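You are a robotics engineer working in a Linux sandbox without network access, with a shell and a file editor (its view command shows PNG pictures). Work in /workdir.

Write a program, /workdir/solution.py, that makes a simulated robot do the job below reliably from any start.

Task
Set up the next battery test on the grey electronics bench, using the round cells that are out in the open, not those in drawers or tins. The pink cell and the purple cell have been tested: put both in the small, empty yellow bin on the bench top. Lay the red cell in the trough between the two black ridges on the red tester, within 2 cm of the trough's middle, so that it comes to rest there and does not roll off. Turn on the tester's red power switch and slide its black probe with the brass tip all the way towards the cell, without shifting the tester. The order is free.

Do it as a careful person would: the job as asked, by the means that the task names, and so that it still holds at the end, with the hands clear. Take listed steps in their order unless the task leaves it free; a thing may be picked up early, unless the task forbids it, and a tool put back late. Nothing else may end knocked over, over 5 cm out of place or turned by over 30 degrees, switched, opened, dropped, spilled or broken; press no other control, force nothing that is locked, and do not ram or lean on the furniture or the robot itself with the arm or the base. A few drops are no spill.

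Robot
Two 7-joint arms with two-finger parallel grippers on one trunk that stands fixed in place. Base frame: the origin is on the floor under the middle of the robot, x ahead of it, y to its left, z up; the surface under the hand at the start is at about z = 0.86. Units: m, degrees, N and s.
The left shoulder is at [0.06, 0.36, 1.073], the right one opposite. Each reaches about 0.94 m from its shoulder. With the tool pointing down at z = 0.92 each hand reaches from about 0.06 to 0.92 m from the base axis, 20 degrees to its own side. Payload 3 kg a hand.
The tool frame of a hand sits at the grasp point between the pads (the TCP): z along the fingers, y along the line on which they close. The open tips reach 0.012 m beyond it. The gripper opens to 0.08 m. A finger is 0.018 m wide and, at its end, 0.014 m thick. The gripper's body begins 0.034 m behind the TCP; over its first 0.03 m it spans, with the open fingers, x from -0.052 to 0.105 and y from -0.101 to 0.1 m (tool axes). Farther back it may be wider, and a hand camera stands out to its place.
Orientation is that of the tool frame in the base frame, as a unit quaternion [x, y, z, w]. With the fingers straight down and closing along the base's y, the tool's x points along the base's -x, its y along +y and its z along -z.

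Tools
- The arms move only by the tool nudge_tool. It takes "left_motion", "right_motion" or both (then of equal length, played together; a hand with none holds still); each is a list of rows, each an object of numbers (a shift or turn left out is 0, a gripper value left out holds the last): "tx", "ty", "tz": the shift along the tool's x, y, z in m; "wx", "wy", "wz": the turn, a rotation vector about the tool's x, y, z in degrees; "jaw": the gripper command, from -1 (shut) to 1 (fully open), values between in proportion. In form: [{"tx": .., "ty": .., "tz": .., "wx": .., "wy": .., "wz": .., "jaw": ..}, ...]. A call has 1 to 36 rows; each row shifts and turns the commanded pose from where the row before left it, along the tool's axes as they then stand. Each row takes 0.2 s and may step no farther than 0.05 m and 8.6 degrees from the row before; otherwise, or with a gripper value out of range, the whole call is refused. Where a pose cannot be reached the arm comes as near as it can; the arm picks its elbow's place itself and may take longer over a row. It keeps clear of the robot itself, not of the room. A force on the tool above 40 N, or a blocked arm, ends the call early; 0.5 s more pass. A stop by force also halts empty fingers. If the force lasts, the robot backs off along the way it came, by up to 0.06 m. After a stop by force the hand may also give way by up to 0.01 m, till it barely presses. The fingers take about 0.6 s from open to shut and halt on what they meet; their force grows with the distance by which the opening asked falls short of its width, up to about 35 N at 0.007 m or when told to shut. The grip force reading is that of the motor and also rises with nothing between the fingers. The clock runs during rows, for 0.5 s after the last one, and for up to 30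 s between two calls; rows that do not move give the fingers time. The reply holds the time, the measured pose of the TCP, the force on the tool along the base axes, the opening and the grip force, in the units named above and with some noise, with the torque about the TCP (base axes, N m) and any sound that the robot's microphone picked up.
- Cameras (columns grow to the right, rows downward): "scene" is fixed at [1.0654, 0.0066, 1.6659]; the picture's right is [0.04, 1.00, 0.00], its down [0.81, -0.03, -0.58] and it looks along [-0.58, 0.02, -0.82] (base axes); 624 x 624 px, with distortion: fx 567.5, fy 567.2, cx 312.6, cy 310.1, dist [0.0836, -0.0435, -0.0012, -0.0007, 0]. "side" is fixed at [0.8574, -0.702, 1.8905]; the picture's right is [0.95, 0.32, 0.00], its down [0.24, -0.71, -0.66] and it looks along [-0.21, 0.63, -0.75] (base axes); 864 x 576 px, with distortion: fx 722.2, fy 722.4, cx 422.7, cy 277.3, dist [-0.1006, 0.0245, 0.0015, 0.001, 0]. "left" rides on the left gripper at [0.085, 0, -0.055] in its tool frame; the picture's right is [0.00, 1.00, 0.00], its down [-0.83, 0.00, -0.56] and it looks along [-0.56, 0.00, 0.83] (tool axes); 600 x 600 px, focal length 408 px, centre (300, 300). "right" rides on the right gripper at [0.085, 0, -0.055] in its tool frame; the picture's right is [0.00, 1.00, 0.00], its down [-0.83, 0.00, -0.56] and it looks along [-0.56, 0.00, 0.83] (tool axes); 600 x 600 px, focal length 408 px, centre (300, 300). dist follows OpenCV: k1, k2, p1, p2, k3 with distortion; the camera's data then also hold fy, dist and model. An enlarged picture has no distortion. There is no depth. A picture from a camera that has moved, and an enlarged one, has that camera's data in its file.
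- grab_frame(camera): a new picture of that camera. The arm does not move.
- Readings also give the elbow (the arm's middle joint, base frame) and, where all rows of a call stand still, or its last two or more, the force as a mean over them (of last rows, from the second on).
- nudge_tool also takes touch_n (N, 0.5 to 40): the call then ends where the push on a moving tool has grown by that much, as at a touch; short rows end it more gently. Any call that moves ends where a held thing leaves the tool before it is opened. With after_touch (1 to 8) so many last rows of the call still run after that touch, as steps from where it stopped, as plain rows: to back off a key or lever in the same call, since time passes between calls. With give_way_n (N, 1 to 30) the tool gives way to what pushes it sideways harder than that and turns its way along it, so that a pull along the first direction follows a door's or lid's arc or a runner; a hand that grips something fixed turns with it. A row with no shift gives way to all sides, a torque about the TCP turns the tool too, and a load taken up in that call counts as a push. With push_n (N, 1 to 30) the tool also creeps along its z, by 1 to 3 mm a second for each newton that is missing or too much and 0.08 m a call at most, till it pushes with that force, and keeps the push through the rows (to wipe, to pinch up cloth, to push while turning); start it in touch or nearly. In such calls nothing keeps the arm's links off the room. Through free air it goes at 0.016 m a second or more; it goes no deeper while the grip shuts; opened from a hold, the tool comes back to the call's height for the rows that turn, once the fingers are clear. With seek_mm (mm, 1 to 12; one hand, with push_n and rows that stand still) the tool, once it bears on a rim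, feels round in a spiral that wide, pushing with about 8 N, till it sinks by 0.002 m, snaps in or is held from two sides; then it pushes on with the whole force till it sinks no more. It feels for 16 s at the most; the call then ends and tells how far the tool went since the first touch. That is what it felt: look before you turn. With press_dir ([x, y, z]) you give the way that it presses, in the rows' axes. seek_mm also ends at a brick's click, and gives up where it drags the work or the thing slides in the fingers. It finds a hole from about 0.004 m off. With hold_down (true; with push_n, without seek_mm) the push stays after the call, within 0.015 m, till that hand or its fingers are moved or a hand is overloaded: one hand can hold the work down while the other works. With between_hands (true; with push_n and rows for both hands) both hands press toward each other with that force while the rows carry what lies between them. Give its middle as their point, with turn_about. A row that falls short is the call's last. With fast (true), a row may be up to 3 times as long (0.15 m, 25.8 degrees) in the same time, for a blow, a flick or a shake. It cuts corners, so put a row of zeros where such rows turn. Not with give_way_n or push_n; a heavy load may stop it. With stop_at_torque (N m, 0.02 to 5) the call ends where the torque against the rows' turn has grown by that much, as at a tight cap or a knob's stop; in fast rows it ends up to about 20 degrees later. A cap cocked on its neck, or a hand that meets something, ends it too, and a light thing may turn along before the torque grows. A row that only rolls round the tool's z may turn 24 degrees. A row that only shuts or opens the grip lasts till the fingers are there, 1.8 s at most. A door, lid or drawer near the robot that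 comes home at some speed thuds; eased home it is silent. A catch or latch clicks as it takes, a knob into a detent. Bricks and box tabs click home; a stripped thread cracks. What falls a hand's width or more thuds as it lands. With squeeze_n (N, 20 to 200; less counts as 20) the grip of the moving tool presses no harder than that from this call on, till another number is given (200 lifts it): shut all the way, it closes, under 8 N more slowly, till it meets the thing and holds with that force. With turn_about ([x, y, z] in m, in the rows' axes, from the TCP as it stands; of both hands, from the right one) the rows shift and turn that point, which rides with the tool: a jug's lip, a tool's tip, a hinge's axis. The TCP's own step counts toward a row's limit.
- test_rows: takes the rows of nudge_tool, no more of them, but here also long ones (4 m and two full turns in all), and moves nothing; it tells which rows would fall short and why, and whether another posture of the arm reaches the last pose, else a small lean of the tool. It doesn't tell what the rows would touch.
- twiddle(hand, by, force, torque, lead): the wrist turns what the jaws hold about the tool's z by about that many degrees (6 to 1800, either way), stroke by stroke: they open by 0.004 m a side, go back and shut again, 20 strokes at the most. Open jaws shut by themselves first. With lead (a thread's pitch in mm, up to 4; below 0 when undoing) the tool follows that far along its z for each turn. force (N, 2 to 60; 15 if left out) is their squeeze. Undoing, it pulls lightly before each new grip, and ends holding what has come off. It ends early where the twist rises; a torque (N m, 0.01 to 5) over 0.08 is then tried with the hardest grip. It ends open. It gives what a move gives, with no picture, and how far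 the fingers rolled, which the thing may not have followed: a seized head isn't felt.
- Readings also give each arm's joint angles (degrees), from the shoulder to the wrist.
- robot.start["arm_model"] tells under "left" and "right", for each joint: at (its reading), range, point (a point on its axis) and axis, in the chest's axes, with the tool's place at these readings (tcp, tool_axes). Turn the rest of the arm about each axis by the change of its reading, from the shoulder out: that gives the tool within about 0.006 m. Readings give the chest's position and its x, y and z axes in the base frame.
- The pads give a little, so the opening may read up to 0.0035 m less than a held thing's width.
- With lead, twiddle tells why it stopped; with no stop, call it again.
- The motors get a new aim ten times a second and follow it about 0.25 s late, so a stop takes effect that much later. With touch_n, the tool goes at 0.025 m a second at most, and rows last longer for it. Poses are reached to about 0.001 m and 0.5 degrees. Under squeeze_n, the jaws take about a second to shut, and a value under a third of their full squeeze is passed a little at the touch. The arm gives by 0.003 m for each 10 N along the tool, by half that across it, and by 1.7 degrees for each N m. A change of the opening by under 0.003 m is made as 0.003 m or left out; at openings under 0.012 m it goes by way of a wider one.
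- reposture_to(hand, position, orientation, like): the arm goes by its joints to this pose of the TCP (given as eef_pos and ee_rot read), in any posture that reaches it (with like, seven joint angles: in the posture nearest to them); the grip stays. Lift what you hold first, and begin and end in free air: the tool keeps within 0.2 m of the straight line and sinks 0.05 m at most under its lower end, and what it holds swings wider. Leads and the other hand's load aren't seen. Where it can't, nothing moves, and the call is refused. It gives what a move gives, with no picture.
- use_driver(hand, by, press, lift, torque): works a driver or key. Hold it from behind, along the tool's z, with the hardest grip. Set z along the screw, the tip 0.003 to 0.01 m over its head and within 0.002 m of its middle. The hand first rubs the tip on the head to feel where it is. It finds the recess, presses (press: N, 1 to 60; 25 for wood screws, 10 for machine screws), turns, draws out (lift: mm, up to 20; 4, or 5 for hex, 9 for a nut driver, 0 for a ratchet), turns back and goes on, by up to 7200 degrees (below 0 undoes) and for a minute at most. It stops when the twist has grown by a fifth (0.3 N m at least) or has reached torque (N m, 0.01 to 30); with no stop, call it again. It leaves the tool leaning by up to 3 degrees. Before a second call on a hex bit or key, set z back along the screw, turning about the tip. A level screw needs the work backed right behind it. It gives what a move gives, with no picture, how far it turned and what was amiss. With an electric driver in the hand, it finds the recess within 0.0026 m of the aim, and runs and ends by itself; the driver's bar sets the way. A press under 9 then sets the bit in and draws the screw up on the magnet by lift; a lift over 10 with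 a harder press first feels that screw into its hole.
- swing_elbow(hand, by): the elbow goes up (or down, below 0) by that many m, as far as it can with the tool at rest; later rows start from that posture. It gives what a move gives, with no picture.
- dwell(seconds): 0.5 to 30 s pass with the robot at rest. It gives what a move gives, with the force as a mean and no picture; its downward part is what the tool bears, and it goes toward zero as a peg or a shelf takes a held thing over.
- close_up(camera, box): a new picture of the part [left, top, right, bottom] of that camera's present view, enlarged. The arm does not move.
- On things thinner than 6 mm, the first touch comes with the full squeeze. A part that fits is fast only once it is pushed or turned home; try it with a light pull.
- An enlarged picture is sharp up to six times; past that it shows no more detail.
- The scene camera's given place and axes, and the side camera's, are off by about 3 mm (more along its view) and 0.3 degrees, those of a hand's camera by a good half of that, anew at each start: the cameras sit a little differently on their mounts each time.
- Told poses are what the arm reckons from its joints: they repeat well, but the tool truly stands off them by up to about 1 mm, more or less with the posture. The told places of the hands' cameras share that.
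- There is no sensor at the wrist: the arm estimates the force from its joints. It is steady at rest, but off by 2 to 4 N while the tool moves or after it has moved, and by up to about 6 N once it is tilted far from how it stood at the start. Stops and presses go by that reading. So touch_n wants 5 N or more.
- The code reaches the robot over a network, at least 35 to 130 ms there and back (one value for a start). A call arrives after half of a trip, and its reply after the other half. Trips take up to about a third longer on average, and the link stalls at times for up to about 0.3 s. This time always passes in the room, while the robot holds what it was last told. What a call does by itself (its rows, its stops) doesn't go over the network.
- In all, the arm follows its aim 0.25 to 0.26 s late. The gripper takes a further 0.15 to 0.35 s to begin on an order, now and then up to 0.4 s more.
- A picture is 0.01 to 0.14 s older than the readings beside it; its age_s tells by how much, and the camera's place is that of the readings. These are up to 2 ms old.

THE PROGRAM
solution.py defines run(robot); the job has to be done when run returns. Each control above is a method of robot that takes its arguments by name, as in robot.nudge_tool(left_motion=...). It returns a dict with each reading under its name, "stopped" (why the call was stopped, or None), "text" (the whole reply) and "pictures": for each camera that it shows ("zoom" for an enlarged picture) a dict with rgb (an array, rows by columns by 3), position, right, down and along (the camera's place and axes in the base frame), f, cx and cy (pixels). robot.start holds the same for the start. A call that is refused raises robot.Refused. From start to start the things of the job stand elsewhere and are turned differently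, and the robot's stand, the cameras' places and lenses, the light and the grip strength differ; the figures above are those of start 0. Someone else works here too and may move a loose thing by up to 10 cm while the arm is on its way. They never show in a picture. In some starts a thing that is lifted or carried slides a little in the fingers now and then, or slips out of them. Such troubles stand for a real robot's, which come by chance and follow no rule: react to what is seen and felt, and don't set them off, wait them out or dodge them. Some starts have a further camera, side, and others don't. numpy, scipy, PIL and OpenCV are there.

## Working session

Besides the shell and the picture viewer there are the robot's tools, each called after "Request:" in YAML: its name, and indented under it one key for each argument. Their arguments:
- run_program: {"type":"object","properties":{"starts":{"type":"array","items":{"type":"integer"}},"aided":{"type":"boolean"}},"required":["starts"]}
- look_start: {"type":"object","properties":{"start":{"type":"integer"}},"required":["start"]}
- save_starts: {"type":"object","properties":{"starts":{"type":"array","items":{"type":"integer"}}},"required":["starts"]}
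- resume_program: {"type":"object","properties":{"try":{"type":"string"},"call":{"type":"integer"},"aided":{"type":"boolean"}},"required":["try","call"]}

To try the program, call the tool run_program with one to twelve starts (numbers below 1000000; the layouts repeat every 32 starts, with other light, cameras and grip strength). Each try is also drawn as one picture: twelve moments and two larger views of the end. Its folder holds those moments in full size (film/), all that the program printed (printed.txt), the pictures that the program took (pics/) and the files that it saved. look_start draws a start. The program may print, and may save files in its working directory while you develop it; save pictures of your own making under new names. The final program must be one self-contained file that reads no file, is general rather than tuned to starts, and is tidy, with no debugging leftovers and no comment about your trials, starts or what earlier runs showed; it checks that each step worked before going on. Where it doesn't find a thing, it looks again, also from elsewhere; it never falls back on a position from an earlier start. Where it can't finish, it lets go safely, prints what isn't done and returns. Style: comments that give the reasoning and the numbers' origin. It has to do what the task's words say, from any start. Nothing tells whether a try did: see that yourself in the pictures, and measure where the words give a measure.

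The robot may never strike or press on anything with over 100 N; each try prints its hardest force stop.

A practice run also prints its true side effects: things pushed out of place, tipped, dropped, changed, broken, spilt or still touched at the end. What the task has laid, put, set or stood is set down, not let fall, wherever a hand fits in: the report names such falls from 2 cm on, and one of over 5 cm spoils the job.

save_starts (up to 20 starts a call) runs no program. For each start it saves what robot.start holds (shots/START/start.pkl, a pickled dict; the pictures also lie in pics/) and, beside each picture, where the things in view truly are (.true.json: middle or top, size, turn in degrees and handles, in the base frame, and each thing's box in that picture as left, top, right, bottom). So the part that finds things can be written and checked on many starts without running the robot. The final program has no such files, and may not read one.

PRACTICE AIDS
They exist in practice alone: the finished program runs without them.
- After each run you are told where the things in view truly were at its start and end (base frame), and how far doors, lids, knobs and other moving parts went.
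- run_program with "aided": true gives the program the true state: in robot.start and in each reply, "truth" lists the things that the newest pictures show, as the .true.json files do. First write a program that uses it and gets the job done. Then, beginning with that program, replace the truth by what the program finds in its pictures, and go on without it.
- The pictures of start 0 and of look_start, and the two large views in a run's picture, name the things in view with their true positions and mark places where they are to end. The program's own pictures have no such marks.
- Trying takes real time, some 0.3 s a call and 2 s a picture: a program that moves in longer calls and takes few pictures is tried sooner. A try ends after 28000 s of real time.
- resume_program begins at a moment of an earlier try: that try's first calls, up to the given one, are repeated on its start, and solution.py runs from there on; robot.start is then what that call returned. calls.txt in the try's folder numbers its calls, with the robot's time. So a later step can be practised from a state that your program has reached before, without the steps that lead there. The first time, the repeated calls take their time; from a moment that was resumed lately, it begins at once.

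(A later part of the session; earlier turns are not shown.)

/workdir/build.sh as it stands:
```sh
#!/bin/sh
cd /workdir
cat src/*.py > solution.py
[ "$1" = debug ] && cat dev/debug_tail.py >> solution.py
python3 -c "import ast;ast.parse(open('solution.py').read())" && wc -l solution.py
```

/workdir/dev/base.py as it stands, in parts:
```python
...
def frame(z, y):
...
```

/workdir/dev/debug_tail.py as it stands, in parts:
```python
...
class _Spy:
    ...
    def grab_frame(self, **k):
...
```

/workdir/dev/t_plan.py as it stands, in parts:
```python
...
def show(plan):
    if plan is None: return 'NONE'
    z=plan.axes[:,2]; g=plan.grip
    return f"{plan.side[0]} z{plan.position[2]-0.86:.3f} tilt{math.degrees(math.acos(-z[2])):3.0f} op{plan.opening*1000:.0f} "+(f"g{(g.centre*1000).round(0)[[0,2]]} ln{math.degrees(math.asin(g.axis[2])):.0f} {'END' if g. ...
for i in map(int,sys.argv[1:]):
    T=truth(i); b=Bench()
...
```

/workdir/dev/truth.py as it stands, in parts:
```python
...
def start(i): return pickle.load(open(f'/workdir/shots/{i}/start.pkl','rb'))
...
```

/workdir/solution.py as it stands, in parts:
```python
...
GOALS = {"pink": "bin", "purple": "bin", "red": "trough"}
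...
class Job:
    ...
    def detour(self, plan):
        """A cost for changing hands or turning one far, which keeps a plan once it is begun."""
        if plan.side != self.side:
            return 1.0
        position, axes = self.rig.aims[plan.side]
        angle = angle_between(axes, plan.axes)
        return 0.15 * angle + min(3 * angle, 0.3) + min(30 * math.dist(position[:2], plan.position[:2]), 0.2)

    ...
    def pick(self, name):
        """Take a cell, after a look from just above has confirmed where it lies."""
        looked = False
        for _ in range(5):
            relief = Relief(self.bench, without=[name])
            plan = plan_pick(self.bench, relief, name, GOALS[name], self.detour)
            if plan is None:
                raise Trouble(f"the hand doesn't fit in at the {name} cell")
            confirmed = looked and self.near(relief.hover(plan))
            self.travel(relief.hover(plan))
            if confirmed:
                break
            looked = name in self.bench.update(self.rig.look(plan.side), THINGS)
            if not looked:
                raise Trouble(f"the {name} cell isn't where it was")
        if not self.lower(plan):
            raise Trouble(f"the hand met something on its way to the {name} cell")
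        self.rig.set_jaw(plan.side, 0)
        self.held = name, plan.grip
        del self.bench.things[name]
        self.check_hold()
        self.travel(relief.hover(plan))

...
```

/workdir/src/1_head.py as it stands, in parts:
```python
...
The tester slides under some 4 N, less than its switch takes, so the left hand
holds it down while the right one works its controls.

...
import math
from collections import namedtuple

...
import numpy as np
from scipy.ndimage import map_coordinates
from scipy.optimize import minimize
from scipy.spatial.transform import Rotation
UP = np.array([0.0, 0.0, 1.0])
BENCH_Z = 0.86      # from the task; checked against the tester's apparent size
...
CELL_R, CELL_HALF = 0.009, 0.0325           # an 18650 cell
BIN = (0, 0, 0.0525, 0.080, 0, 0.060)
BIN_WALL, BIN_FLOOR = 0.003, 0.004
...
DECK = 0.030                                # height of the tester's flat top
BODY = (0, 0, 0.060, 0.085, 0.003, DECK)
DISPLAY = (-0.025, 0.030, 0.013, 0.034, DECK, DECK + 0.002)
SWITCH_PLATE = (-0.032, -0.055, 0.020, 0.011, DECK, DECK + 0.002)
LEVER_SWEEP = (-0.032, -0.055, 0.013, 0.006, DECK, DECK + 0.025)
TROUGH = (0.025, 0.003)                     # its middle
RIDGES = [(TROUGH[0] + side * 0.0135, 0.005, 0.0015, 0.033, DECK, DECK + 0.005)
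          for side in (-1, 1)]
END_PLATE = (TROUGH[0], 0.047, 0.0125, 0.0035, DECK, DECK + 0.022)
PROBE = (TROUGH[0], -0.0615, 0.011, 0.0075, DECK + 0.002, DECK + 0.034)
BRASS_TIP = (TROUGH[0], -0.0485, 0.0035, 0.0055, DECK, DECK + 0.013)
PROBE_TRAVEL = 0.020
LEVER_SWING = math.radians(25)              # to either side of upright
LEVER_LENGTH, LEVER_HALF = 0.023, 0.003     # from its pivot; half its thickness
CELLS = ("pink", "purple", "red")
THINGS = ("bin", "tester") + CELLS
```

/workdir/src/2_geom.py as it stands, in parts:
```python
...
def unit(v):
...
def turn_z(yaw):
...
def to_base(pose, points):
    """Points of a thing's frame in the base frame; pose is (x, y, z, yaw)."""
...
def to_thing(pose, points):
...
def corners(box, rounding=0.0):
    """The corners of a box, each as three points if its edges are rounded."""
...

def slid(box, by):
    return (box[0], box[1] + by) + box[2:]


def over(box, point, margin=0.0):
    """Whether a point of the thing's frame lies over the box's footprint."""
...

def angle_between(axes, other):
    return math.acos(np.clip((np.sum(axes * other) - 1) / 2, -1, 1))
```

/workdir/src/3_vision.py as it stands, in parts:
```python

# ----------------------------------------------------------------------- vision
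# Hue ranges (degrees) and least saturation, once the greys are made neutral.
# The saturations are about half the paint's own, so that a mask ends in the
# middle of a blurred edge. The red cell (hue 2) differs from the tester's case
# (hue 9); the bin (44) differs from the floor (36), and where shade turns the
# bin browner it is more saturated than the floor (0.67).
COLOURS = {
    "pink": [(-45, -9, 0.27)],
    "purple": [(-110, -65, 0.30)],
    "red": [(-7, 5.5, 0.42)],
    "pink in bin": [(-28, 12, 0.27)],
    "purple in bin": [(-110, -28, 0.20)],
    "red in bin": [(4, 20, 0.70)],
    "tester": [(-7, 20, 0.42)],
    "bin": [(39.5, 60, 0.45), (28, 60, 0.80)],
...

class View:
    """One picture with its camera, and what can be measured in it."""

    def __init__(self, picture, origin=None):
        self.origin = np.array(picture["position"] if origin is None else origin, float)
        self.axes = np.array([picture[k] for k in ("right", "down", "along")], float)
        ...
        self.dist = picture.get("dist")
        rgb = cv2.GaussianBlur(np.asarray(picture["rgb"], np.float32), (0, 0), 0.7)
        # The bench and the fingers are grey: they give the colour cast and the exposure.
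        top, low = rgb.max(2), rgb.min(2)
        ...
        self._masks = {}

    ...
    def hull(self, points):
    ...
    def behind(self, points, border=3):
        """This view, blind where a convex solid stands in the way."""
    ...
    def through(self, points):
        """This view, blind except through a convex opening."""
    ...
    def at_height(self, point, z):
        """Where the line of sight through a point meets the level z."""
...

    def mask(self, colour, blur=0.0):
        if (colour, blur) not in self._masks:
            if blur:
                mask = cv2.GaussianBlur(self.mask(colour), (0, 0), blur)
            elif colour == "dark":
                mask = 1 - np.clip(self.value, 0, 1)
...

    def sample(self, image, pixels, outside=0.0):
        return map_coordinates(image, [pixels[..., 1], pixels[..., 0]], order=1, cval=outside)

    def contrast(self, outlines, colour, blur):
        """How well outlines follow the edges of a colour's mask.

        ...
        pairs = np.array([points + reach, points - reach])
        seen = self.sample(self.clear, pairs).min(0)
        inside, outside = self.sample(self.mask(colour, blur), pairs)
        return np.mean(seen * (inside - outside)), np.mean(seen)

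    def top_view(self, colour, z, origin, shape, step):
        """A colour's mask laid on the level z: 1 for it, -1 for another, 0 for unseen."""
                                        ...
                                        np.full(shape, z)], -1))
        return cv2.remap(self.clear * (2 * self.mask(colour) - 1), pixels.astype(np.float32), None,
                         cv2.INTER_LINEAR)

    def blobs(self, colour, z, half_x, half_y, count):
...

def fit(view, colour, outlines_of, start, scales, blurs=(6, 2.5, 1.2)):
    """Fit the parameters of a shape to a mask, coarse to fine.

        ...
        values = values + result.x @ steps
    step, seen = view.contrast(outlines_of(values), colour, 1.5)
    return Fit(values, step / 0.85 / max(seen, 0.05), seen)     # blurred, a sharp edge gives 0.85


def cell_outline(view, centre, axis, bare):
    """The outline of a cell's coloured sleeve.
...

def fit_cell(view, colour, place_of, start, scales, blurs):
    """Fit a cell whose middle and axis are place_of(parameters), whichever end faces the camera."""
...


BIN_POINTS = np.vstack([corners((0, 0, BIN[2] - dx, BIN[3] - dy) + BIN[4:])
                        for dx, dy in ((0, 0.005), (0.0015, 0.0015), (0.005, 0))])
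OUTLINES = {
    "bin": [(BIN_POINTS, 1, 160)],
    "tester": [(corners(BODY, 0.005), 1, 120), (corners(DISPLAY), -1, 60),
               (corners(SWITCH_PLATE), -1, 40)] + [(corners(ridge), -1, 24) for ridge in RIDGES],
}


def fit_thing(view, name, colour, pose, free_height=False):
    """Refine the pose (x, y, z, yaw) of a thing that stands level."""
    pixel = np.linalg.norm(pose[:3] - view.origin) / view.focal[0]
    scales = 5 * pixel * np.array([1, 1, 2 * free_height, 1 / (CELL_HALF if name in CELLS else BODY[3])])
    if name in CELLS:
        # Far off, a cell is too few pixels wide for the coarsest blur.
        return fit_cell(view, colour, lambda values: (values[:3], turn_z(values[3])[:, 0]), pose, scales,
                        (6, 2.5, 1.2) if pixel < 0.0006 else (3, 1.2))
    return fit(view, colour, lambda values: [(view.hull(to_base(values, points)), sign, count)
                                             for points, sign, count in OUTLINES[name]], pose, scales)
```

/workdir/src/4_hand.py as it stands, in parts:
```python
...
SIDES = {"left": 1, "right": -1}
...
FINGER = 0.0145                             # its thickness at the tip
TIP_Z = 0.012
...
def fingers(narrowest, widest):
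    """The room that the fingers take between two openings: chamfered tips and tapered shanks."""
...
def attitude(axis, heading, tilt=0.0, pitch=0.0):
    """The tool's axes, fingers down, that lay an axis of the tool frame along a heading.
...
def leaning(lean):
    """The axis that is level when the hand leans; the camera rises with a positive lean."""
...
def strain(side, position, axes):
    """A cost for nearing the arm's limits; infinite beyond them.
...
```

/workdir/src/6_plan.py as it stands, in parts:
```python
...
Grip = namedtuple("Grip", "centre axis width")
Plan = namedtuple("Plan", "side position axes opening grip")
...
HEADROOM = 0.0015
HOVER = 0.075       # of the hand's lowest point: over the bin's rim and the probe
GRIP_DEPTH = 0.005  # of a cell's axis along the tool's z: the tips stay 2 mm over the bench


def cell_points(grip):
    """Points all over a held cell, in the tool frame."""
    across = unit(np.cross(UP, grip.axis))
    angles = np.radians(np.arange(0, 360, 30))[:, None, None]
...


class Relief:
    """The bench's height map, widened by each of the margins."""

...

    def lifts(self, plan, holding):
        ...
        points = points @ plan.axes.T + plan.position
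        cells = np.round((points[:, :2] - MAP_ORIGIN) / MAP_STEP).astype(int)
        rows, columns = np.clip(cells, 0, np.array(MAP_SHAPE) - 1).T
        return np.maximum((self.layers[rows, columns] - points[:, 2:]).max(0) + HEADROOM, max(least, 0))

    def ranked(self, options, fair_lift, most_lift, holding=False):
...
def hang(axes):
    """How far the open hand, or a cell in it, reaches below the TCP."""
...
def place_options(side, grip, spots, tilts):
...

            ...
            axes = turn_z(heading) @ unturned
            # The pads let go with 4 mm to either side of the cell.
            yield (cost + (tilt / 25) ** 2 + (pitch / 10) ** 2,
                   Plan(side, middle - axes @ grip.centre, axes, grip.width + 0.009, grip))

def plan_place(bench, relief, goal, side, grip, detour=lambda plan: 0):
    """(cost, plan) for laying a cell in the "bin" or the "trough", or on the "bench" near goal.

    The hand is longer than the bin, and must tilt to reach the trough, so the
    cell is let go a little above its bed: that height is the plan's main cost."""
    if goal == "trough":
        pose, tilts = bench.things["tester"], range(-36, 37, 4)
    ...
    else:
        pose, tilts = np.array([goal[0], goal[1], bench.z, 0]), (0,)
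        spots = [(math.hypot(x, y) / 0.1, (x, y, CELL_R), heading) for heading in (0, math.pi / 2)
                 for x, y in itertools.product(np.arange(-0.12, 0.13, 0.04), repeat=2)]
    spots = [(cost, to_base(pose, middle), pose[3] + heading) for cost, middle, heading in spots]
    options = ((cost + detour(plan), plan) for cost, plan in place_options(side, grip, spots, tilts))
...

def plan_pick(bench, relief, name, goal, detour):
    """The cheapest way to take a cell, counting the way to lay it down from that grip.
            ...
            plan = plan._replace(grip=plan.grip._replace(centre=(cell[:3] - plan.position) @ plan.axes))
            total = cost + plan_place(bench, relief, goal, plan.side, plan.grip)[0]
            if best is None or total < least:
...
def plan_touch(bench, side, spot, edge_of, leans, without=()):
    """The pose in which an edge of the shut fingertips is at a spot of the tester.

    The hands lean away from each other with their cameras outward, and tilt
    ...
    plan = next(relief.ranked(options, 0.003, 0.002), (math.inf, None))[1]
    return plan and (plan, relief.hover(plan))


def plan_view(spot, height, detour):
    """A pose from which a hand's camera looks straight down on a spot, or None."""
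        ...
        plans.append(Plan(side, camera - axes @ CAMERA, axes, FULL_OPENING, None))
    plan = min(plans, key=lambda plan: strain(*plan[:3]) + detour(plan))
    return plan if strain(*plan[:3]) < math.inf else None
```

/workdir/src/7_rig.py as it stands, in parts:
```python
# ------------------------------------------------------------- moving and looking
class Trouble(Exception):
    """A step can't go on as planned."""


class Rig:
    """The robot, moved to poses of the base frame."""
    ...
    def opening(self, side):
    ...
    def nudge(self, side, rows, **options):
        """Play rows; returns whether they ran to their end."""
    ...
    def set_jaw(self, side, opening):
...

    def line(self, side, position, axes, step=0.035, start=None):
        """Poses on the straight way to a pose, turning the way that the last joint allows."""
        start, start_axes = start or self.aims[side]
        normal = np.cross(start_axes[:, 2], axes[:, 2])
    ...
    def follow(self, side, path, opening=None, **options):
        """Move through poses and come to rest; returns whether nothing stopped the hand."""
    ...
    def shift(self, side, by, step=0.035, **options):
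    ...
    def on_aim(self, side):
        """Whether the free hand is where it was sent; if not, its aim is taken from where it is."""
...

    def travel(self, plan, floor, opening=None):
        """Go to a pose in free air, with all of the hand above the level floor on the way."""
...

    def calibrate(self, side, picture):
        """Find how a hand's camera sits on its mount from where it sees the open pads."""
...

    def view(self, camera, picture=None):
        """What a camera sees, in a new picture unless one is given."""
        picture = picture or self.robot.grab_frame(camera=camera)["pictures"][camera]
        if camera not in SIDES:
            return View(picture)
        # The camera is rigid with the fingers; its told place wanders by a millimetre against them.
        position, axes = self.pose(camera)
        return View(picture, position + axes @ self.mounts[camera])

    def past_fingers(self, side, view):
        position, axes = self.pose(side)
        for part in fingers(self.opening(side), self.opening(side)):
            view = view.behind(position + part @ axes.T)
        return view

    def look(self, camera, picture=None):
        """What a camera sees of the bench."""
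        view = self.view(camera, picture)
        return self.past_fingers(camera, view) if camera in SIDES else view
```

```bash
cd /workdir && cp -r src /tmp/src_old && python3 - <<'EOF'
import re
def sub(path, old, new, count=1):
    s=open(path).read()
    assert s.count(old)>=1, (path, old[:60])
    assert count!=1 or s.count(old)==1, (path, old[:60], s.count(old))
    open(path,'w').write(s.replace(old,new))

# ---- head
p='src/1_head.py'
sub(p,'from collections import namedtuple','from collections import Counter, namedtuple')
sub(p,'from scipy.ndimage import map_coordinates\n','')
sub(p,'''DISPLAY = (-0.025, 0.030, 0.013, 0.034, DECK, DECK + 0.002)
SWITCH_PLATE = (-0.032, -0.055, 0.020, 0.011, DECK, DECK + 0.002)
LEVER_SWEEP = (-0.032, -0.055, 0.013, 0.006, DECK, DECK + 0.025)
''','''DISPLAY = (-0.025, 0.030, 0.0123, 0.0334, DECK, DECK)
SWITCH_PLATE = (-0.032, -0.055, 0.0196, 0.0104, DECK, DECK)
PIVOT = (-0.032, -0.055, DECK)              # the switch's lever swings 25 degrees to either side
LEVER = (0, 0, 0.003, 0.006, 0.004, 0.023)  # upright, about its pivot
LEVER_SWEEP = PIVOT[:2] + (0.013, 0.006, DECK, DECK + 0.024)
''')
sub(p,'PROBE = (TROUGH[0], -0.0615, 0.011, 0.0075, DECK + 0.002, DECK + 0.034)','PROBE = (TROUGH[0], -0.0615, 0.010, 0.0072, DECK + 0.002, DECK + 0.036)     # drawn back')
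sub(p,'''PROBE_TRAVEL = 0.020
LEVER_SWING = math.radians(25)              # to either side of upright
LEVER_LENGTH, LEVER_HALF = 0.023, 0.003     # from its pivot; half its thickness
''','')

# ---- geometry
p='src/2_geom.py'
sub(p,'''def slid(box, by):
    return (box[0], box[1] + by) + box[2:]


''','')
sub(p,'''margin)



def angle_between''','''margin)


def angle_between''')

# ---- vision
p='src/3_vision.py'
sub(p,'''
# ----------------------------------------------------------------------- vision''','''

# ----------------------------------------------------------------------- vision''')
sub(p,'''# bin browner it is more saturated than the floor (0.67).
''','''# bin browner it is more saturated than the floor (0.67). The glossy cells take
# on some of the colour of what they lie on, and the tester some of the cell's.
''')
sub(p,'''    "pink in bin": [(-28, 12, 0.27)],
    "purple in bin": [(-110, -28, 0.20)],
    "red in bin": [(4, 20, 0.70)],
''','''    "pink on bin": [(-28, 12, 0.27)],
    "purple on bin": [(-110, -28, 0.20)],
    "red on bin": [(4, 20, 0.70)],
    "red on tester": [(-7, 4, 0.42)],
''')
sub(p,'''        rgb = cv2.GaussianBlur(np.asarray(picture["rgb"], np.float32), (0, 0), 0.7)
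''','''        self.rgb = np.asarray(picture["rgb"], np.float32)
        rgb = cv2.GaussianBlur(self.rgb, (0, 0), 0.7)
''')
sub(p,'''    def mask(self, colour, blur=0.0):
        if (colour''','''    def mask(self, colour, blur=0.0):
        """Where a colour is. For "any" it is the colours themselves, in units of a clear difference."""
        if (colour''')
sub(p,'''            elif colour == "dark":''','''            elif colour == "any":
                # Lightness counts half, as highlights and shadows change it within one thing.
                mask = cv2.cvtColor(self.rgb / 255, cv2.COLOR_RGB2Lab) / (30, 15, 15)
            elif colour == "dark":''')
sub(p,'''    def sample(self, image, pixels, outside=0.0):
        return map_coordinates(image, [pixels[..., 1], pixels[..., 0]], order=1, cval=outside)

''','')
sub(p,'''        seen = self.sample(self.clear, pairs).min(0)
        inside, outside = self.sample(self.mask(colour, blur), pairs)
        return np.mean(seen * (inside - outside)), np.mean(seen)
''','''        seen = sample(self.clear, pairs).min(0)
        steps = np.subtract(*sample(self.mask(colour, blur), pairs))
        if colour == "any":
            steps = np.tanh(np.linalg.norm(steps, axis=1))
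        return np.mean(seen * steps), np.mean(seen)
''')
sub(p,'''        return cv2.remap(self.clear * (2 * self.mask(colour) - 1), pixels.astype(np.float32), None,
                         cv2.INTER_LINEAR)
''','''        return sample(self.clear * (2 * self.mask(colour) - 1), pixels)
''')
sub(p,'''class View:
''','''def sample(image, pixels):
    return cv2.remap(image, pixels.astype(np.float32), None, cv2.INTER_LINEAR)


class View:
''')
sub(p,'def fit(view, colour, outlines_of, start, scales, blurs=(6, 2.5, 1.2)):','def fit(view, colour, outlines_of, start, scales, blurs):')
sub(p,'''    step, seen = view.contrast(outlines_of(values), colour, 1.5)
''','''    step, seen = view.contrast(outlines_of(values), colour, 1.25 * blurs[-1])
''')
s=open(p).read()
a=s.index('def fit_cell('); b=s.index('BIN_POINTS =')
s=s[:a]+s[b:]
a=s.index('OUTLINES = {')
s=s[:a]+'''OUTLINES = {
    "bin": [(BIN_POINTS, 1, 160)],
    "tester": [(corners(BODY, 0.005), 1, 120), (corners(DISPLAY), -1, 60), (corners(SWITCH_PLATE), -1, 40)],
}


def best_fit(fits):
    return max(fits, key=lambda found: found.quality * found.seen, default=None)


def fit_thing(view, name, colour, pose, free_height=False):
    """Refine the pose (x, y, z, yaw) of a thing that stands level."""
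    pixel = np.linalg.norm(pose[:3] - view.origin) / view.focal[0]
    # The shapes are true to half a millimetre: from close by, finer detail is blurred away.
    zoom = max(round(0.001 / pixel) / 2, 1)
    blurs = zoom * np.array([6, 2.5, 1.2])
    scales = 5 * pixel * np.array([1, 1, 2 * free_height, 1 / (CELL_HALF if name in CELLS else BODY[3])])
    if name not in CELLS:
        return fit(view, colour, lambda values: [(view.hull(to_base(values, points)), sign, count)
                                                 for points, sign, count in OUTLINES[name]], pose, scales, blurs)
    # Far off, a cell is too few pixels wide for the coarsest blur.
    return best_fit(fit(view, colour, lambda values: cell_outline(view, values[:3], turn_z(values[3])[:, 0], bare),
                        pose, scales, blurs if pixel < 0.0006 else (3, 1.2)) for bare in (False, True))


def read_controls(view, tester):
    """The lever's angle and the way that the probe has slid; minus infinity for one that isn't seen."""
    def read(colour, shape_at, settings):
        steps = [view.contrast([(view.hull(to_base(tester, shape_at(setting))), 1, 40)], colour, 1.2)[0]
                 for setting in settings]
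        # The black probe's edges give 0.35 and the lever's 0.7.
        return settings[np.argmax(steps)] if max(steps) > 0.2 else -math.inf

    return {"switch": read("red on tester", lambda angle: Rotation.from_euler("y", angle).apply(corners(LEVER)) + PIVOT,
                           np.radians(np.arange(-30, 31))),
            "probe": read("dark", lambda way: corners(PROBE, 0.001) + (0, way, 0), np.arange(-0.003, 0.024, 0.00025))}
'''
open(p,'w').write(s)
EOF
cat > src/5_bench.py <<'EOF'


# ------------------------------------------------------ what is known of the bench
BIN_SOLIDS = [BIN[:5] + (BIN_FLOOR,)] + [
    box for side in (-1, 1) for box in (
        (side * (BIN[2] - BIN_WALL / 2), 0, BIN_WALL / 2) + BIN[3:],
        (0, side * (BIN[3] - BIN_WALL / 2), BIN[2], BIN_WALL / 2) + BIN[4:])]
BIN_MOUTH = corners((0, 0, BIN[2] - BIN_WALL, BIN[3] - BIN_WALL, BIN[5], BIN[5]))
CELL = (0, 0, CELL_HALF + 0.001, CELL_R, -CELL_R, CELL_R)       # with its button, about its middle
GOOD_FIT = 0.66     # a right fit has about 0.9, a wrong one 0.5 at most
MAP_ORIGIN, MAP_SHAPE, MAP_STEP = np.array([0.35, -0.55]), (750, 1100), 0.001


def disc(radius):
    return cv2.getStructuringElement(cv2.MORPH_ELLIPSE, (2 * round(radius / MAP_STEP) + 1,) * 2)


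def on_map(chart, points):
    """A map's values under points of the base frame."""
    cells = np.round((points[..., :2] - MAP_ORIGIN) / MAP_STEP).astype(int)
    return chart[tuple(np.clip(cells, 0, np.array(MAP_SHAPE) - 1).T)]


class Bench:
    """The things' poses as last seen, and the clutter between them."""

    def __init__(self, z=BENCH_Z, things=()):
        self.z, self.things = z, dict(things)
        self.clutter = np.zeros(MAP_SHAPE, np.float32)      # heights over the bench

    def support(self, point):
        """What lies under a point: the bin, the tester or the bare bench."""
        for name, box in (("bin", BIN), ("tester", BODY)):
            if name in self.things and over(box, to_thing(self.things[name], point), -0.005):
                return name
        return "bench"

    def settle(self, view, point):
        """Where the line of sight through a point meets a cell that lies on something."""
        for name, height in (("bin", BIN_FLOOR), ("tester", DECK), ("bench", 0)):
            there = view.at_height(point, self.z + height + CELL_R)
            if self.support(there) == name:
                break
        return there

    def guesses(self, view, name):
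        if name in CELLS:
            blobs = view.blobs(name, self.z + CELL_R, CELL_HALF, CELL_R, 3)
            if "bin" in self.things:
                inside = view.through(to_base(self.things["bin"], BIN_MOUTH))
                blobs += inside.blobs(name + " on bin", self.z + CELL_R, CELL_HALF, CELL_R, 2)
            return [np.append(self.settle(view, blob[:3]), blob[3]) for blob in blobs]
        box = BIN if name == "bin" else BODY
        # A blob's yaw is that of its long side, which is the thing's y. Seen from
        # the side the bin may look square, and the tester may face either way.
        turns = (0, 1) if name == "bin" else (-1, 1)
        return [np.array([blob[0], blob[1], self.z, blob[3] + turn * math.pi / 2])
                for blob in view.blobs(name, self.z + box[5] / 2, box[3] + 0.005, box[2] + 0.005, 2)
                for turn in turns]

    def refine(self, view, name, pose):
        """Fit a thing, leaving out what the bin's walls may hide of it."""
        support = self.support(pose[:3]) if name in CELLS else "bench"
        if support == "bin":
            view = view.through(to_base(self.things["bin"], BIN_MOUTH))
        elif name != "bin" and "bin" in self.things:
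            view = view.behind(to_base(self.things["bin"], BIN_POINTS))
        colour = f"{name} on {support}"
        return fit_thing(view, name, colour if colour in COLOURS else name, pose)

    def find(self, view, name, share):
        """A thing's pose in a picture that shows this share of its outline, or None."""
        if name in self.things:
            found = self.refine(view, name, self.things[name])
            if found.quality > GOOD_FIT and math.dist(found.values[:3], self.things[name][:3]) < 0.006:
                return found.values if found.seen > share else None
        # Less than most of an outline may fit in a wrong place.
        found = best_fit(found for found in (self.refine(view, name, guess) for guess in self.guesses(view, name))
                         if found.quality > GOOD_FIT and found.seen > max(share, 0.7))
        return found and found.values

    def update(self, view, names, share=0.4):
        """Look for these things, the larger ones first; returns those that were found."""
        seen = set()
        for name in (name for name in THINGS if name in names):
            pose = self.find(view, name, share)
            if pose is not None:
                self.things[name] = pose
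                seen.add(name)
        return seen

    def check_height(self, view):
        """Take the bench's height from the tester's apparent size, if that clearly says otherwise."""
        found = best_fit(fit_thing(view, "tester", "tester", guess, free_height=True)
                         for guess in self.guesses(view, "tester"))
        # The size tells the distance to about 2 mm.
        if found and found.quality * found.seen > 0.8 and abs(found.values[2] - self.z) > 0.005:
            self.z, self.things = found.values[2], {}

    def chart_clutter(self, views):
        """Note what else is coloured or black in views from above: leads, tools, the floor."""
        chart = np.zeros(MAP_SHAPE, np.float32)
        for view in views:
            for name, pose in self.things.items():
                for box in self.solids(name):
                    view = view.behind(to_base(pose, corners(box)), border=4)
            chart = np.where(chart, chart, view.top_view("clutter", self.z + 0.002, MAP_ORIGIN, MAP_SHAPE, MAP_STEP))
        anything = (chart > 0).astype(np.uint8)
        bulky = cv2.morphologyEx(anything, cv2.MORPH_OPEN, disc(0.004))
        # The leads are 4 mm thick; the loose tools and parts stay under 25 mm.
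        self.clutter = np.maximum(0.004 * anything, 0.025 * bulky)

    @staticmethod
    def solids(name):
        if name == "tester":
            return [BODY, LEVER_SWEEP, END_PLATE, PROBE, BRASS_TIP] + RIDGES
        return BIN_SOLIDS if name == "bin" else [CELL]

    def heights(self, without=()):
        """The height map of all on the bench, except the things and parts that are to be touched."""
        heights = np.zeros(MAP_SHAPE, np.float32)
        tops = [to_base(pose, corners(box)[[1, 3, 7, 5]]) for name, pose in self.things.items()
                for box in self.solids(name) if name not in without and box not in without]
        for top in sorted(tops, key=lambda top: top[0, 2]):
            cells = np.round((top[:, :2] - MAP_ORIGIN) / MAP_STEP).astype(np.int32)
            cv2.fillConvexPoly(heights, cells[:, ::-1].copy(), float(top[0, 2] - self.z))
        return self.z + np.maximum(heights, self.clutter).astype(np.float32)

    def in_place(self, name):
        """Whether a cell lies where the task wants it."""
        if name not in self.things or self.support(self.things[name][:3]) != GOALS[name]:
            return False
        if GOALS[name] == "bin":
            return True
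        cell, tester = self.things[name], self.things["tester"]
        across, along = to_thing(tester, cell[:3])[:2] - TROUGH
        # Lying flat, the cell has 4 mm or 8 degrees of play between the ridges, 13 mm
        # to the probe's tip and 8 to the end plate: all within the task's 2 cm.
        return abs(across) < 0.007 and -0.015 < along < 0.010 and abs(math.cos(cell[3] - tester[3])) < 0.2
EOF
python3 - <<'EOF'
def sub(path, old, new):
    s=open(path).read()
    assert s.count(old)==1, (path, old[:60], s.count(old))
    open(path,'w').write(s.replace(old,new))
sub('/workdir/src/1_head.py','''CELLS = ("pink", "purple", "red")
''','''GOALS = {"pink": "bin", "purple": "bin", "red": "tester"}
CELLS = tuple(GOALS)
''')
p='/workdir/src/6_plan.py'
sub(p,'''        cells = np.round((points[:, :2] - MAP_ORIGIN) / MAP_STEP).astype(int)
        rows, columns = np.clip(cells, 0, np.array(MAP_SHAPE) - 1).T
        return np.maximum((self.layers[rows, columns] - points[:, 2:]).max(0) + HEADROOM, max(least, 0))
''','''        return np.maximum((on_map(self.layers, points) - points[:, 2:]).max(0) + HEADROOM, max(least, 0))
''')
sub(p,'''    """(cost, plan) for laying a cell in the "bin" or the "trough", or on the "bench" near goal.
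''','''    """(cost, plan) for laying a cell in the "bin", in the trough of the "tester" or on the "bench".
''')
sub(p,'if goal == "trough":','if goal == "tester":')
sub(p,'''        pose, tilts = np.array([goal[0], goal[1], bench.z, 0]), (0,)
        spots = [(math.hypot(x, y) / 0.1, (x, y, CELL_R), heading) for heading in (0, math.pi / 2)
                 for x, y in itertools.product(np.arange(-0.12, 0.13, 0.04), repeat=2)]
''','''        pose, tilts = np.append(MIDDLE, (bench.z, 0)), (0,)
        # Best in the open, with room for the hand's half width all round to take it anew.
        room = MAP_STEP * cv2.distanceTransform((bench.heights() < bench.z + 0.01).astype(np.uint8), cv2.DIST_L2, 3)
        spots = [(math.hypot(x, y) / 0.2 + max(0.11 - on_map(room, MIDDLE + (x, y)), 0) / 0.02, (x, y, CELL_R), heading)
                 for x in np.arange(-0.08, 0.09, 0.04) for y in np.arange(-0.28, 0.29, 0.04)
                 for heading in (0, math.pi / 2) if bench.support(to_base(pose, (x, y, 0))) == "bench"]
''')
sub(p,'''GRIP_DEPTH = 0.005 ''','''MIDDLE = np.array([0.65, 0.0])      # of the bench top within the arms' easy reach
GRIP_DEPTH = 0.005 ''')
sub(p,'def plan_pick(bench, relief, name, goal, detour):','def plan_pick(bench, relief, name, detour):')
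sub(p,'plan_place(bench, relief, goal, plan.side, plan.grip)[0]','plan_place(bench, relief, GOALS[name], plan.side, plan.grip)[0]')
sub(p,'''class Relief:''','''def measure_grip(view, position, axes, grip):
    """How a cell lies between the pads now, which may have let it slide or turn.

    So close, highlights and print break up its colour: any edge will do for its outline."""
    def grip_at(x, z, turn):
        return Grip(np.array([x, 0, z]), Rotation.from_euler("y", turn).apply(grip.axis), grip.width)

    def outline_of(values):
        centre, axis, _ = grip_at(*values)
        return cell_outline(view, position + axes @ centre, axes @ axis, bare=False)

    def merit(found):
        """Of two fits that are about as good, the one with less slip is the likelier."""
        slip = grip_at(*found.values).centre - grip.centre
        return found.quality - 4 * np.linalg.norm(slip) - 0.2 * abs(found.values[2])

    # All that the pads can hold, in steps of a few pixels.
    grid = itertools.product(np.arange(-0.028, 0.029, 0.002), np.arange(0, 0.013, 0.002), np.radians(range(-30, 31, 5)))
    starts = heapq.nlargest(8, grid, key=lambda values: view.contrast(outline_of(values), "any", 4)[0])
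    found = max((fit(view, "any", outline_of, start, (0.002, 0.002, 0.06), (2, 1)) for start in starts), key=merit)
    return grip_at(*found.values) if merit(found) > 0.55 else grip     # a right fit has 0.65 to 0.95


class Relief:''')

p='/workdir/src/7_rig.py'
s=open(p).read()
a=s.index('    def travel('); b=s.index('    def calibrate(')
s=s[:a]+'''    def rise(self, side, floor):
        """Go straight up till all of the hand is above the level floor."""
        position, axes = self.aims[side]
        lacking = floor + hang(axes) - position[2]
        return lacking < 0.003 or self.shift(side, lacking * UP, 0.02)

    def travel(self, plan, floor, opening=None):
        """Go to a pose in free air, with all of the hand above the level floor on the way."""
        side = plan.side
        for _ in range(2):
            if not self.rise(side, floor):
                break
            path = [(position + max(floor + hang(axes) - position[2], 0) * UP, axes)
                    for position, axes in self.line(side, plan.position, plan.axes)]
            if not self.follow(side, path, opening):
                break
            if self.on_aim(side):
                return
        else:
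            # At a joint's limit the arm may stay a little short, which is no matter in free air.
            if math.dist(self.pose(side)[0], plan.position) < 0.02:
                return
        raise Trouble(f"the {side} hand didn't get where it was sent: {self.readings['stopped'] or 'out of reach'}")

'''+s[b:]
s=s.replace('def line(self, side, position, axes, step=0.035, start=None):','def line(self, side, position, axes, step=0.035):').replace('start, start_axes = start or self.aims[side]','start, start_axes = self.aims[side]')
a=s.index('    def view(self')
s=s[:a]+'''    def view(self, camera, picture=None):
        """All that a camera sees, in a new picture unless one is given."""
        picture = picture or self.robot.grab_frame(camera=camera)["pictures"][camera]
        if camera not in SIDES:
            return View(picture)
        # The camera is rigid with the fingers; its told place wanders by a millimetre against them.
        position, axes = self.pose(camera)
        return View(picture, position + axes @ self.mounts[camera])

    def past_fingers(self, camera, view):
        """What a camera sees of the bench."""
        if camera in SIDES:
            position, axes = self.pose(camera)
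            for part in fingers(self.opening(camera), self.opening(camera)):
                view = view.behind(position + part @ axes.T)
        return view

    def look(self, camera, picture=None):
        return self.past_fingers(camera, self.view(camera, picture))
'''
open(p,'w').write(s)
EOF
cat > src/8_job.py <<'EOF'


# ---------------------------------------------------------------------- the job
PARKING = np.array([0.45, 0.42, 1.12])      # of the left hand: beside the other's work, out of its pictures
SURVEY_HEIGHT = 0.40                        # of the camera: it shows 0.6 m of bench at 1 mm a pixel
TOUCH_N = 8                                 # twice the force reading's error in motion
HOLD_SPOT = (-0.008, 0.069, DECK)           # bare deck, just inside the feet, far from the controls
HOLD_N = 28                                 # gives the feet twice the friction that the switch needs
MOST_TRIES = 5

# A control is pushed with an edge (tool frame) of the shut fingertips. That comes
# down on a spot 4 mm short of the part, and its stroke goes 4 mm past the part's
# end stop, since the arm gives 1 mm for each 2 N. Beyond "home" it counts as done:
# the lever ends at 25 degrees, and the probe meets the cell after 19 mm.
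Control = namedtuple("Control", "part edge spot stroke home")
CONTROLS = {
    "switch": Control(LEVER_SWEEP, (0, -FINGER, TIP_Z), (PIVOT[0] - 0.019, PIVOT[1], DECK + 0.014),
                      (0.0265, 0, 0), math.radians(21)),
    "probe": Control(PROBE, (-0.009, 0, 0.009), (PROBE[0], PROBE[1] - PROBE[3] - 0.0055, DECK + 0.024),
                     (0, 0.027, 0), 0.0182),
}


class Job:
    def __init__(self, robot):
        self.rig, self.bench = Rig(robot), Bench()
        self.side = "left"                  # the hand at work
        self.held, self.grip = None, None   # the cell in that hand
        self.parked = set()
        self.blocked = []                   # plans that the hand couldn't carry out
        self.unset = list(CONTROLS)         # the controls that haven't been seen home
        self.tries = Counter()

    # ---- getting about
    def detour(self, plan):
        """A cost for changing hands or turning one far, which keeps a plan once it is
        begun, and for doing again what was blocked before."""
        cost = 4 * sum(alike(plan, other.position, other.axes) for other in self.blocked if other.side == plan.side)
        if plan.side != self.side:
            return math.inf if self.held else cost + 1
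        position, axes = self.rig.aims[plan.side]
        angle = angle_between(axes, plan.axes)
        return cost + 0.15 * angle + min(3 * angle, 0.3) + min(30 * math.dist(position[:2], plan.position[:2]), 0.2)

    def park(self, side):
        if side not in self.parked:
            plan = Plan(side, PARKING * (1, SIDES[side], 1), attitude(leaning(0), math.pi), None, None)
            self.rig.travel(plan, self.bench.z + HOVER)
            self.parked.add(side)

    def travel(self, plan, alone=True):
        if alone:
            self.park("left" if plan.side == "right" else "right")
        self.side = plan.side
        self.parked.discard(plan.side)
        self.rig.travel(plan, self.bench.z + HOVER, None if self.held else plan.opening)

    def approach(self, target, plan_of, without=()):
        """Hover over a plan's pose, and plan anew from what is seen there till the plan stands."""
        looked = False
        for _ in range(5):
            relief = Relief(self.bench, without)
            plan = plan_of(relief)
            if plan is None:
                raise Trouble("the hand doesn't fit in")
            hover = relief.hover(plan)
            stands = looked and plan.side == self.side and alike(hover, *self.rig.aims[plan.side])
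            self.travel(hover)
            if stands:
                return plan
            if target not in self.bench.update(self.look(), set(THINGS) - {self.held}) | {"bench"}:
                raise Trouble(f"the {title(target)} isn't where it was")
            looked = True
        raise Trouble(f"the {title(target)} doesn't stay where it is")

    def lower(self, plan):
        """Come down from the hover, slowly enough to stop at a touch."""
        self.rig.follow(plan.side, self.rig.line(plan.side, plan.position, plan.axes, 0.005), touch_n=TOUCH_N)
        if self.rig.readings["stopped"] or math.dist(self.rig.pose(plan.side)[0], plan.position) > 0.004:
            self.blocked.append(plan)
            raise Trouble(f"the hand didn't get down: {self.rig.readings['stopped'] or 'out of reach'}")

    # ---- looking
    def get_bearings(self):
        """Calibrate the hands' cameras, take the first pictures' word for where to look,
        and check the bench's height."""
        pictures = self.rig.robot.start["pictures"]
        for side in SIDES:
            self.rig.calibrate(side, pictures[side])
        self.bench.things = self.glance(THINGS, pictures)
        view = self.look_down(self.bench.things.get("tester", MIDDLE), SURVEY_HEIGHT)
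        if view is not None:
            self.bench.check_height(view)

    def glance(self, names, pictures):
        """Rough poses of things in the pictures of any cameras."""
        rough, seen = Bench(self.bench.z, self.bench.things), set()
        for camera, picture in pictures.items():
            if set(names) - seen:
                seen |= rough.update(self.rig.look(camera, picture), set(names) - seen)
        return {name: pose for name, pose in rough.things.items() if name in seen}

    def look(self):
        """What the working hand's camera sees of the bench; a held cell's grip is measured anew."""
        view, (position, axes) = self.rig.view(self.side), self.rig.pose(self.side)
        if self.held:
            self.check_hold()
            self.grip = measure_grip(view, position, axes, self.grip)
            view = view.behind(position + cell_points(self.grip) @ axes.T)
        return self.rig.past_fingers(self.side, view)

    def look_down(self, spot, height):
        plan = plan_view(np.array([spot[0], spot[1], self.bench.z]), height, self.detour)
        if plan is None:
            return None
        self.travel(plan)
        return self.look()

    def lookouts(self, missing):
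        """Spots to look down on, one after the other, while the set of missing things dwindles."""
        things = self.bench.things
        places = [pose[:2] for pose in things.values()] or [MIDDLE]
        middle = (np.min(places, 0) + np.max(places, 0)) / 2
        yield middle
        yield from (things[name] for name in THINGS if name in missing and name in things)
        if "bin" in things:
            yield things["bin"]     # from aside, its walls hide a part of its floor
        fixed = {camera: None for camera in self.rig.robot.start["pictures"] if camera not in SIDES}
        yield from self.glance(missing, fixed).values()
        for offset in ((0, 0.25), (0, -0.25), (0.18, 0.1), (0.18, -0.1), (-0.15, 0)):
            yield middle + offset

    def survey(self):
        """Find all things afresh from above, each of them wholly in view, and forget those that aren't."""
        missing, views = set(THINGS) - {self.held}, []
        for spot in self.lookouts(missing):
            view = self.look_down(spot, SURVEY_HEIGHT)
            if view is not None:
                views.append(view)
                missing -= self.bench.update(view, missing, share=0.9)
            if not missing:
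                break
        for name in missing:
            self.bench.things.pop(name, None)
        self.bench.chart_clutter(views)

    def require(self, *names):
        for name in names:
            if name not in self.bench.things:
                raise Trouble(f"the {title(name)} wasn't found")

    # ---- moving a cell
    def holding(self):
        # The pads give by about 1 mm, and by 3.5 at the most.
        return abs(self.rig.opening(self.side) - self.grip.width + 0.001) < 0.005

    def check_hold(self):
        if not self.holding():
            raise Trouble("the cell has slipped out of the hand")

    def pick(self, name):
        self.require(name)
        plan = self.approach(name, lambda relief: plan_pick(self.bench, relief, name, self.detour), without=[name])
        self.lower(plan)
        self.rig.set_jaw(plan.side, 0)
        self.grip = plan.grip
        if not self.holding():
            self.rig.set_jaw(plan.side, plan.opening)
            self.blocked.append(plan)
            raise Trouble("the fingers didn't shut on the cell")
        self.held = name
        del self.bench.things[name]

    def place(self, goal):
        plan = self.approach(goal, lambda relief: plan_place(self.bench, relief, goal, self.side, self.grip,
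                                                             self.detour)[1])
        self.lower(plan)
        self.check_hold()
        self.let_go()

    def let_go(self):
        # The pads open by 4 mm to either side of the cell, and leave along the fingers,
        # as a tilted one may still be under the cell's flank.
        self.rig.set_jaw(self.side, self.grip.width + LETTING_GO)
        self.held = None
        self.rig.shift(self.side, -0.012 * self.rig.aims[self.side][1][:, 2])

    def move_cell(self, name):
        self.require(GOALS[name])
        if not self.held:
            self.pick(name)
        # From a grip that doesn't suit its goal, the cell is laid in the open to be taken anew.
        suits = plan_place(self.bench, Relief(self.bench), GOALS[name], self.side, self.grip)[1]
        self.place(GOALS[name] if suits else "bench")

    # ---- the tester's controls
    def inspect_tester(self):
        """See from close above where the tester stands and which controls aren't home."""
        view = self.look_down(self.bench.things["tester"], 0.24)    # it then fills half the picture
        if view is None or "tester" not in self.bench.update(view, THINGS, share=0.9):
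            raise Trouble("the tester isn't where it was")
        settings = read_controls(view, self.bench.things["tester"])
        self.unset = [name for name, control in CONTROLS.items() if settings[name] < control.home]

    def confirm_tester(self):
        pose = self.bench.find(self.rig.look("right"), "tester", 0.4)
        # This slanting view errs by 2 mm.
        if pose is None or math.dist(pose[:2], self.bench.things["tester"][:2]) > 0.005:
            raise Trouble("the tester isn't where it was")

    def plan_push(self, name):
        control = CONTROLS[name]
        return plan_touch(self.bench, "right", control.spot, lambda axes: control.edge, (20, 14, 26), [control.part])

    def push(self, name):
        plan, hover = self.plan_push(name)
        self.travel(hover, alone=False)
        self.lower(plan)
        stroke = turn_z(self.bench.things["tester"][3]) @ CONTROLS[name].stroke
        # A control that fell short before is stiff: each further try pushes 6 N harder.
        self.rig.shift("right", stroke + 0.003 * self.tries[name] * unit(stroke), 0.002)
        self.tries[name] += 1
        self.rig.shift("right", -(0.005 + 0.003 * self.tries[name]) * unit(stroke))

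    def work_controls(self):
        self.require("tester")
        self.inspect_tester()
        if not self.bench.in_place("red"):
            raise Trouble("the probe would bar the trough to the red cell")
        if not self.unset:
            return
        # The right hand watches from over the switch while the left one takes hold.
        self.travel(self.plan_push("switch")[1])
        tips = np.vstack(fingers(0, 0))
        plan, hover = plan_touch(self.bench, "left", HOLD_SPOT, lambda axes: tips[(tips @ axes[2]).argmin()],
                                 (28, 22, 32))
        self.travel(hover, alone=False)
        self.confirm_tester()
        self.lower(plan._replace(position=plan.position + 0.002 * UP))
        try:
            self.rig.nudge("left", [{"tx": 0.0}] * 8, push_n=HOLD_N, hold_down=True,
                           press_dir=(-UP @ plan.axes).tolist())
            if self.rig.readings["left_ft_force"][2] < HOLD_N / 2:
                raise Trouble("the left hand doesn't bear on the tester")
            self.confirm_tester()
            for name in self.unset:
                self.push(name)
        finally:
            self.rig.rise("right", self.bench.z + HOVER)
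            # To press, the left hand was sent some 25 mm into the tester.
            self.rig.shift("left", 0.06 * UP, 0.015)
            self.rig.on_aim("left")
        self.inspect_tester()

    # ---- all of it
    def undone(self):
        return [name for name in CELLS if not self.bench.in_place(name)] + ["controls"] * bool(self.unset)

    def next_step(self):
        """A held cell comes first and the controls last; a step that failed waits for the others."""
        steps = [self.held] if self.held else self.undone()
        steps = [step for step in steps if self.tries[step] < MOST_TRIES and not (step == "controls" and "red" in steps)]
        return min(steps, key=lambda step: self.tries[step], default=None)

    def attempt(self, action, *args):
        """Do something; returns whether that went without trouble."""
        try:
            action(*args)
            return True
        except (Trouble, self.rig.robot.Refused) as trouble:
            print(f"{' '.join((action.__name__.replace('_', ' '),) + args)}: {trouble}")
            for side in SIDES:
                self.rig.on_aim(side)
            if self.held and not self.holding():
                self.held = None
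            return False

    def work(self):
        """Each step is checked by the survey after it, which also shows what has been moved meanwhile."""
        self.attempt(self.get_bearings)
        while any(self.attempt(self.survey) for _ in range(3)):
            step = self.next_step()
            if step is None:
                return
            self.tries[step] += 1
            if step == "controls":
                self.attempt(self.work_controls)
            else:
                self.attempt(self.move_cell, step)

    def set_down(self):
        """The last resort for a held cell: straight down till it touches."""
        self.rig.shift(self.side, (self.bench.z - self.rig.pose(self.side)[0][2]) * UP, 0.005, touch_n=TOUCH_N)
        self.let_go()

    def finish(self):
        if self.held and not self.attempt(self.place, "bench") and self.held:
            self.attempt(self.set_down)
        for side in SIDES:
            self.attempt(self.park, side)
        undone = [title(name) for name in CELLS if not self.bench.in_place(name)] + self.unset
        print("Not done: " + ", ".join(undone) if undone else "The test is set up.")


def run(robot):
    job = Job(robot)
    job.work()
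    job.finish()
EOF
python3 - <<'EOF'
def sub(path, old, new):
    s=open(path).read()
    assert s.count(old)==1, (path, old[:60], s.count(old))
    open(path,'w').write(s.replace(old,new))
p='/workdir/src/6_plan.py'
sub(p,'''            # The pads let go with 4 mm to either side of the cell.
''','')
sub(p,'grip.width + 0.009, grip','grip.width + LETTING_GO, grip')
sub(p,'''

def cell_points(grip):''','''LETTING_GO = 0.009  # the pads open by this much: 4 mm to either side of the cell


def alike(plan, position, axes):
    """Whether a plan's pose is only a small correction away from another."""
    return math.dist(plan.position, position) < 0.025 and angle_between(plan.axes, axes) < 0.3


def cell_points(grip):''')
sub(p,'''    """The pose in which an edge of the shut fingertips is at a spot of the tester.
''','''    """The plan that brings an edge of the shut fingertips to a spot of the tester, and its hover.
''')
sub(p,'''    return plan and (plan, relief.hover(plan))
''','''    if plan is None:
        raise Trouble(f"the {side} hand doesn't fit in at the tester")
    return plan, relief.hover(plan)
''')
sub(p,'''    plan = min(plans, key=lambda plan: strain(*plan[:3]) + detour(plan))
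    return plan if strain(*plan[:3]) < math.inf else None
''','''    costs = [strain(*plan[:3]) + detour(plan) for plan in plans]
    return plans[np.argmin(costs)] if min(costs) < math.inf else None
''')
sub('/workdir/src/7_rig.py','''class Trouble(Exception):
    """A step can't go on as planned."""


''','')
sub('/workdir/src/1_head.py','''THINGS = ("bin", "tester") + CELLS
''','''THINGS = ("bin", "tester") + CELLS


def title(name):
    return f"{name} cell" if name in CELLS else name


class Trouble(Exception):
    """A step can't go on as planned."""
''')
sub('/workdir/src/8_job.py','''        # The pads open by 4 mm to either side of the cell, and leave along the fingers,
        # as a tilted one may still be under the cell's flank.
        self.rig.set_jaw(self.side, self.grip.width + LETTING_GO)
        self.held = None
''','''        self.rig.set_jaw(self.side, self.grip.width + LETTING_GO)
        self.held = None
        # Along the fingers first, as a tilted one may still be under the cell's flank.
''')
EOF
./build.sh; cat dev/t_perc.py dev/t_plan.py dev/truth.py
```

```text
1214 solution.py
import sys,time; sys.path.insert(0,'/workdir/dev')
exec(''.join(open(f'/workdir/src/{n}.py').read() for n in('1_head','2_geom','3_vision')))
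from truth import *
np.set_printoptions(precision=1,suppress=True,linewidth=200)
for i in range(0,20,2):
    s=start(i); T=truth(i)
    for cn,c in s['pictures'].items():
        t0=time.time(); v=View(c); line=f'{i:2d} {cn:5s}'
        for n in ('tester','bin')+CELLS:
            if n=='tester': g=v.blobs(n,0.885,0.085,0.06,1); g=[np.array([p[0],p[1],0.86,p[3]+k*np.pi/2]) for p in g for k in(-1,1)]
            elif n=='bin': g=v.blobs(n,0.89,0.088,0.06,1); g=[np.array([p[0],p[1],0.86,p[3]+k*np.pi/2]) for p in g for k in(0,1)]
            else: g=v.blobs(n,0.869,CELL_HALF,CELL_R,3)
            fs=[fit_thing(v,n,p) for p in g]
            if not fs: line+=f' |{n} none'+' '*22; continue
            f=max(fs,key=lambda f:f.quality*f.seen)
            e=(f.values[:2]-T[n][:2])*1000; da=(np.degrees(f.values[3]-T[n][2])+90)%180-90
            line+=f' |{n} {e[0]:5.1f} {e[1]:5.1f} {da:5.1f} q{f.quality:.2f} s{f.seen:.2f}'
        print(line,'%.1fs'%(time.time()-t0))
exec(open('/workdir/dev/load.py').read())
from truth import *
def show(plan):
    if plan is None: return 'NONE'
    z=plan.axes[:,2]; g=plan.grip
    return f"{plan.side[0]} z{plan.position[2]-0.86:.3f} tilt{math.degrees(math.acos(-z[2])):3.0f} op{plan.opening*1000:.0f} "+(f"g{(g.centre*1000).round(0)[[0,2]]} ln{math.degrees(math.asin(g.axis[2])):.0f} {'END' if g.width>0.03 else ''}" if g else '')+" r%.3f j%.0f"%posture(*plan[:3])
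for i in map(int,sys.argv[1:]):
    T=truth(i); b=Bench()
    for n,t in T.items(): b.things[n]=np.array([t[0],t[1],0.869 if n in CELLS else 0.86,t[2]])
    for n in CELLS:
        t0=time.time()
        r=Relief(b,[n]); p=plan_pick(b,r,n,GOALS[n],lambda p:0)
        if p is None: print(i,n,'NO PICK'); continue
        c,q=plan_place(b,r,GOALS[n],p.side,p.grip)
        if q is None: print(i,n,show(p),'NO PLACE'); continue
        cc=q.position+q.axes@q.grip.centre; ax=q.axes@q.grip.axis
        bed=0.86+0.009+(DECK if n=='red' else BIN_FLOOR)
        print(i,f'{n:6s}',show(p),'->',show(q).split('g[')[0],'r%.3f j%.0f'%posture(*q[:3]),f'fall {1000*(cc[2]-bed):.0f} pitch {math.degrees(math.asin(ax[2])):.0f} cost {c:.1f} {time.time()-t0:.1f}s')
        b.things[n]=np.array([cc[0],cc[1],bed,math.atan2(ax[1],ax[0])])
    j=Job.__new__(Job); j.bench=b; tips=np.vstack(fingers(0,0))
    out=[]
    for f in (lambda:j.plan_control("left", HOLD_SPOT, lambda axes: tips[(tips @ axes[2]).argmin()],(28, 22, 32)),j.plan_switch,j.plan_probe):
        try: out.append(show(f()[0]))
        except Trouble: out.append('NONE')
    print(i,'  ctl ',' | '.join(out))
import pickle, json, glob, numpy as np
def start(i): return pickle.load(open(f'/workdir/shots/{i}/start.pkl','rb'))
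def truth(i):
    th={}
    for f in glob.glob(f'/workdir/shots/{i}/pics/*.true.json'):
        for t in json.load(open(f))['things']:
            th[(t['name'],tuple(t.get('centre',t.get('top'))))]=t
    th=list(th.values())
    tr=[t for t in th if t['name']=='tester trough'][0]['top']
    out={'tester':np.array([tr[0]-0.025,tr[1]-0.003,0.0])}
    b=[t for t in th if t['name']=='bin'][0]
    out['bin']=np.array([b['top'][0],b['top'][1],np.radians(b['yaw'])])
    cells=[t for t in th if t['name']=='lithium cell' and t['centre'][1]-tr[1]<0.35]
    red=[t for t in cells if t['yaw']==-90][0]; cells.remove(red)
    cells.sort(key=lambda t:t['centre'][0])
    for n,t in zip(('red','purple','pink'),[red]+cells): out[n]=np.array([t['centre'][0],t['centre'][1],np.radians(t['yaw'])])
    return out
```

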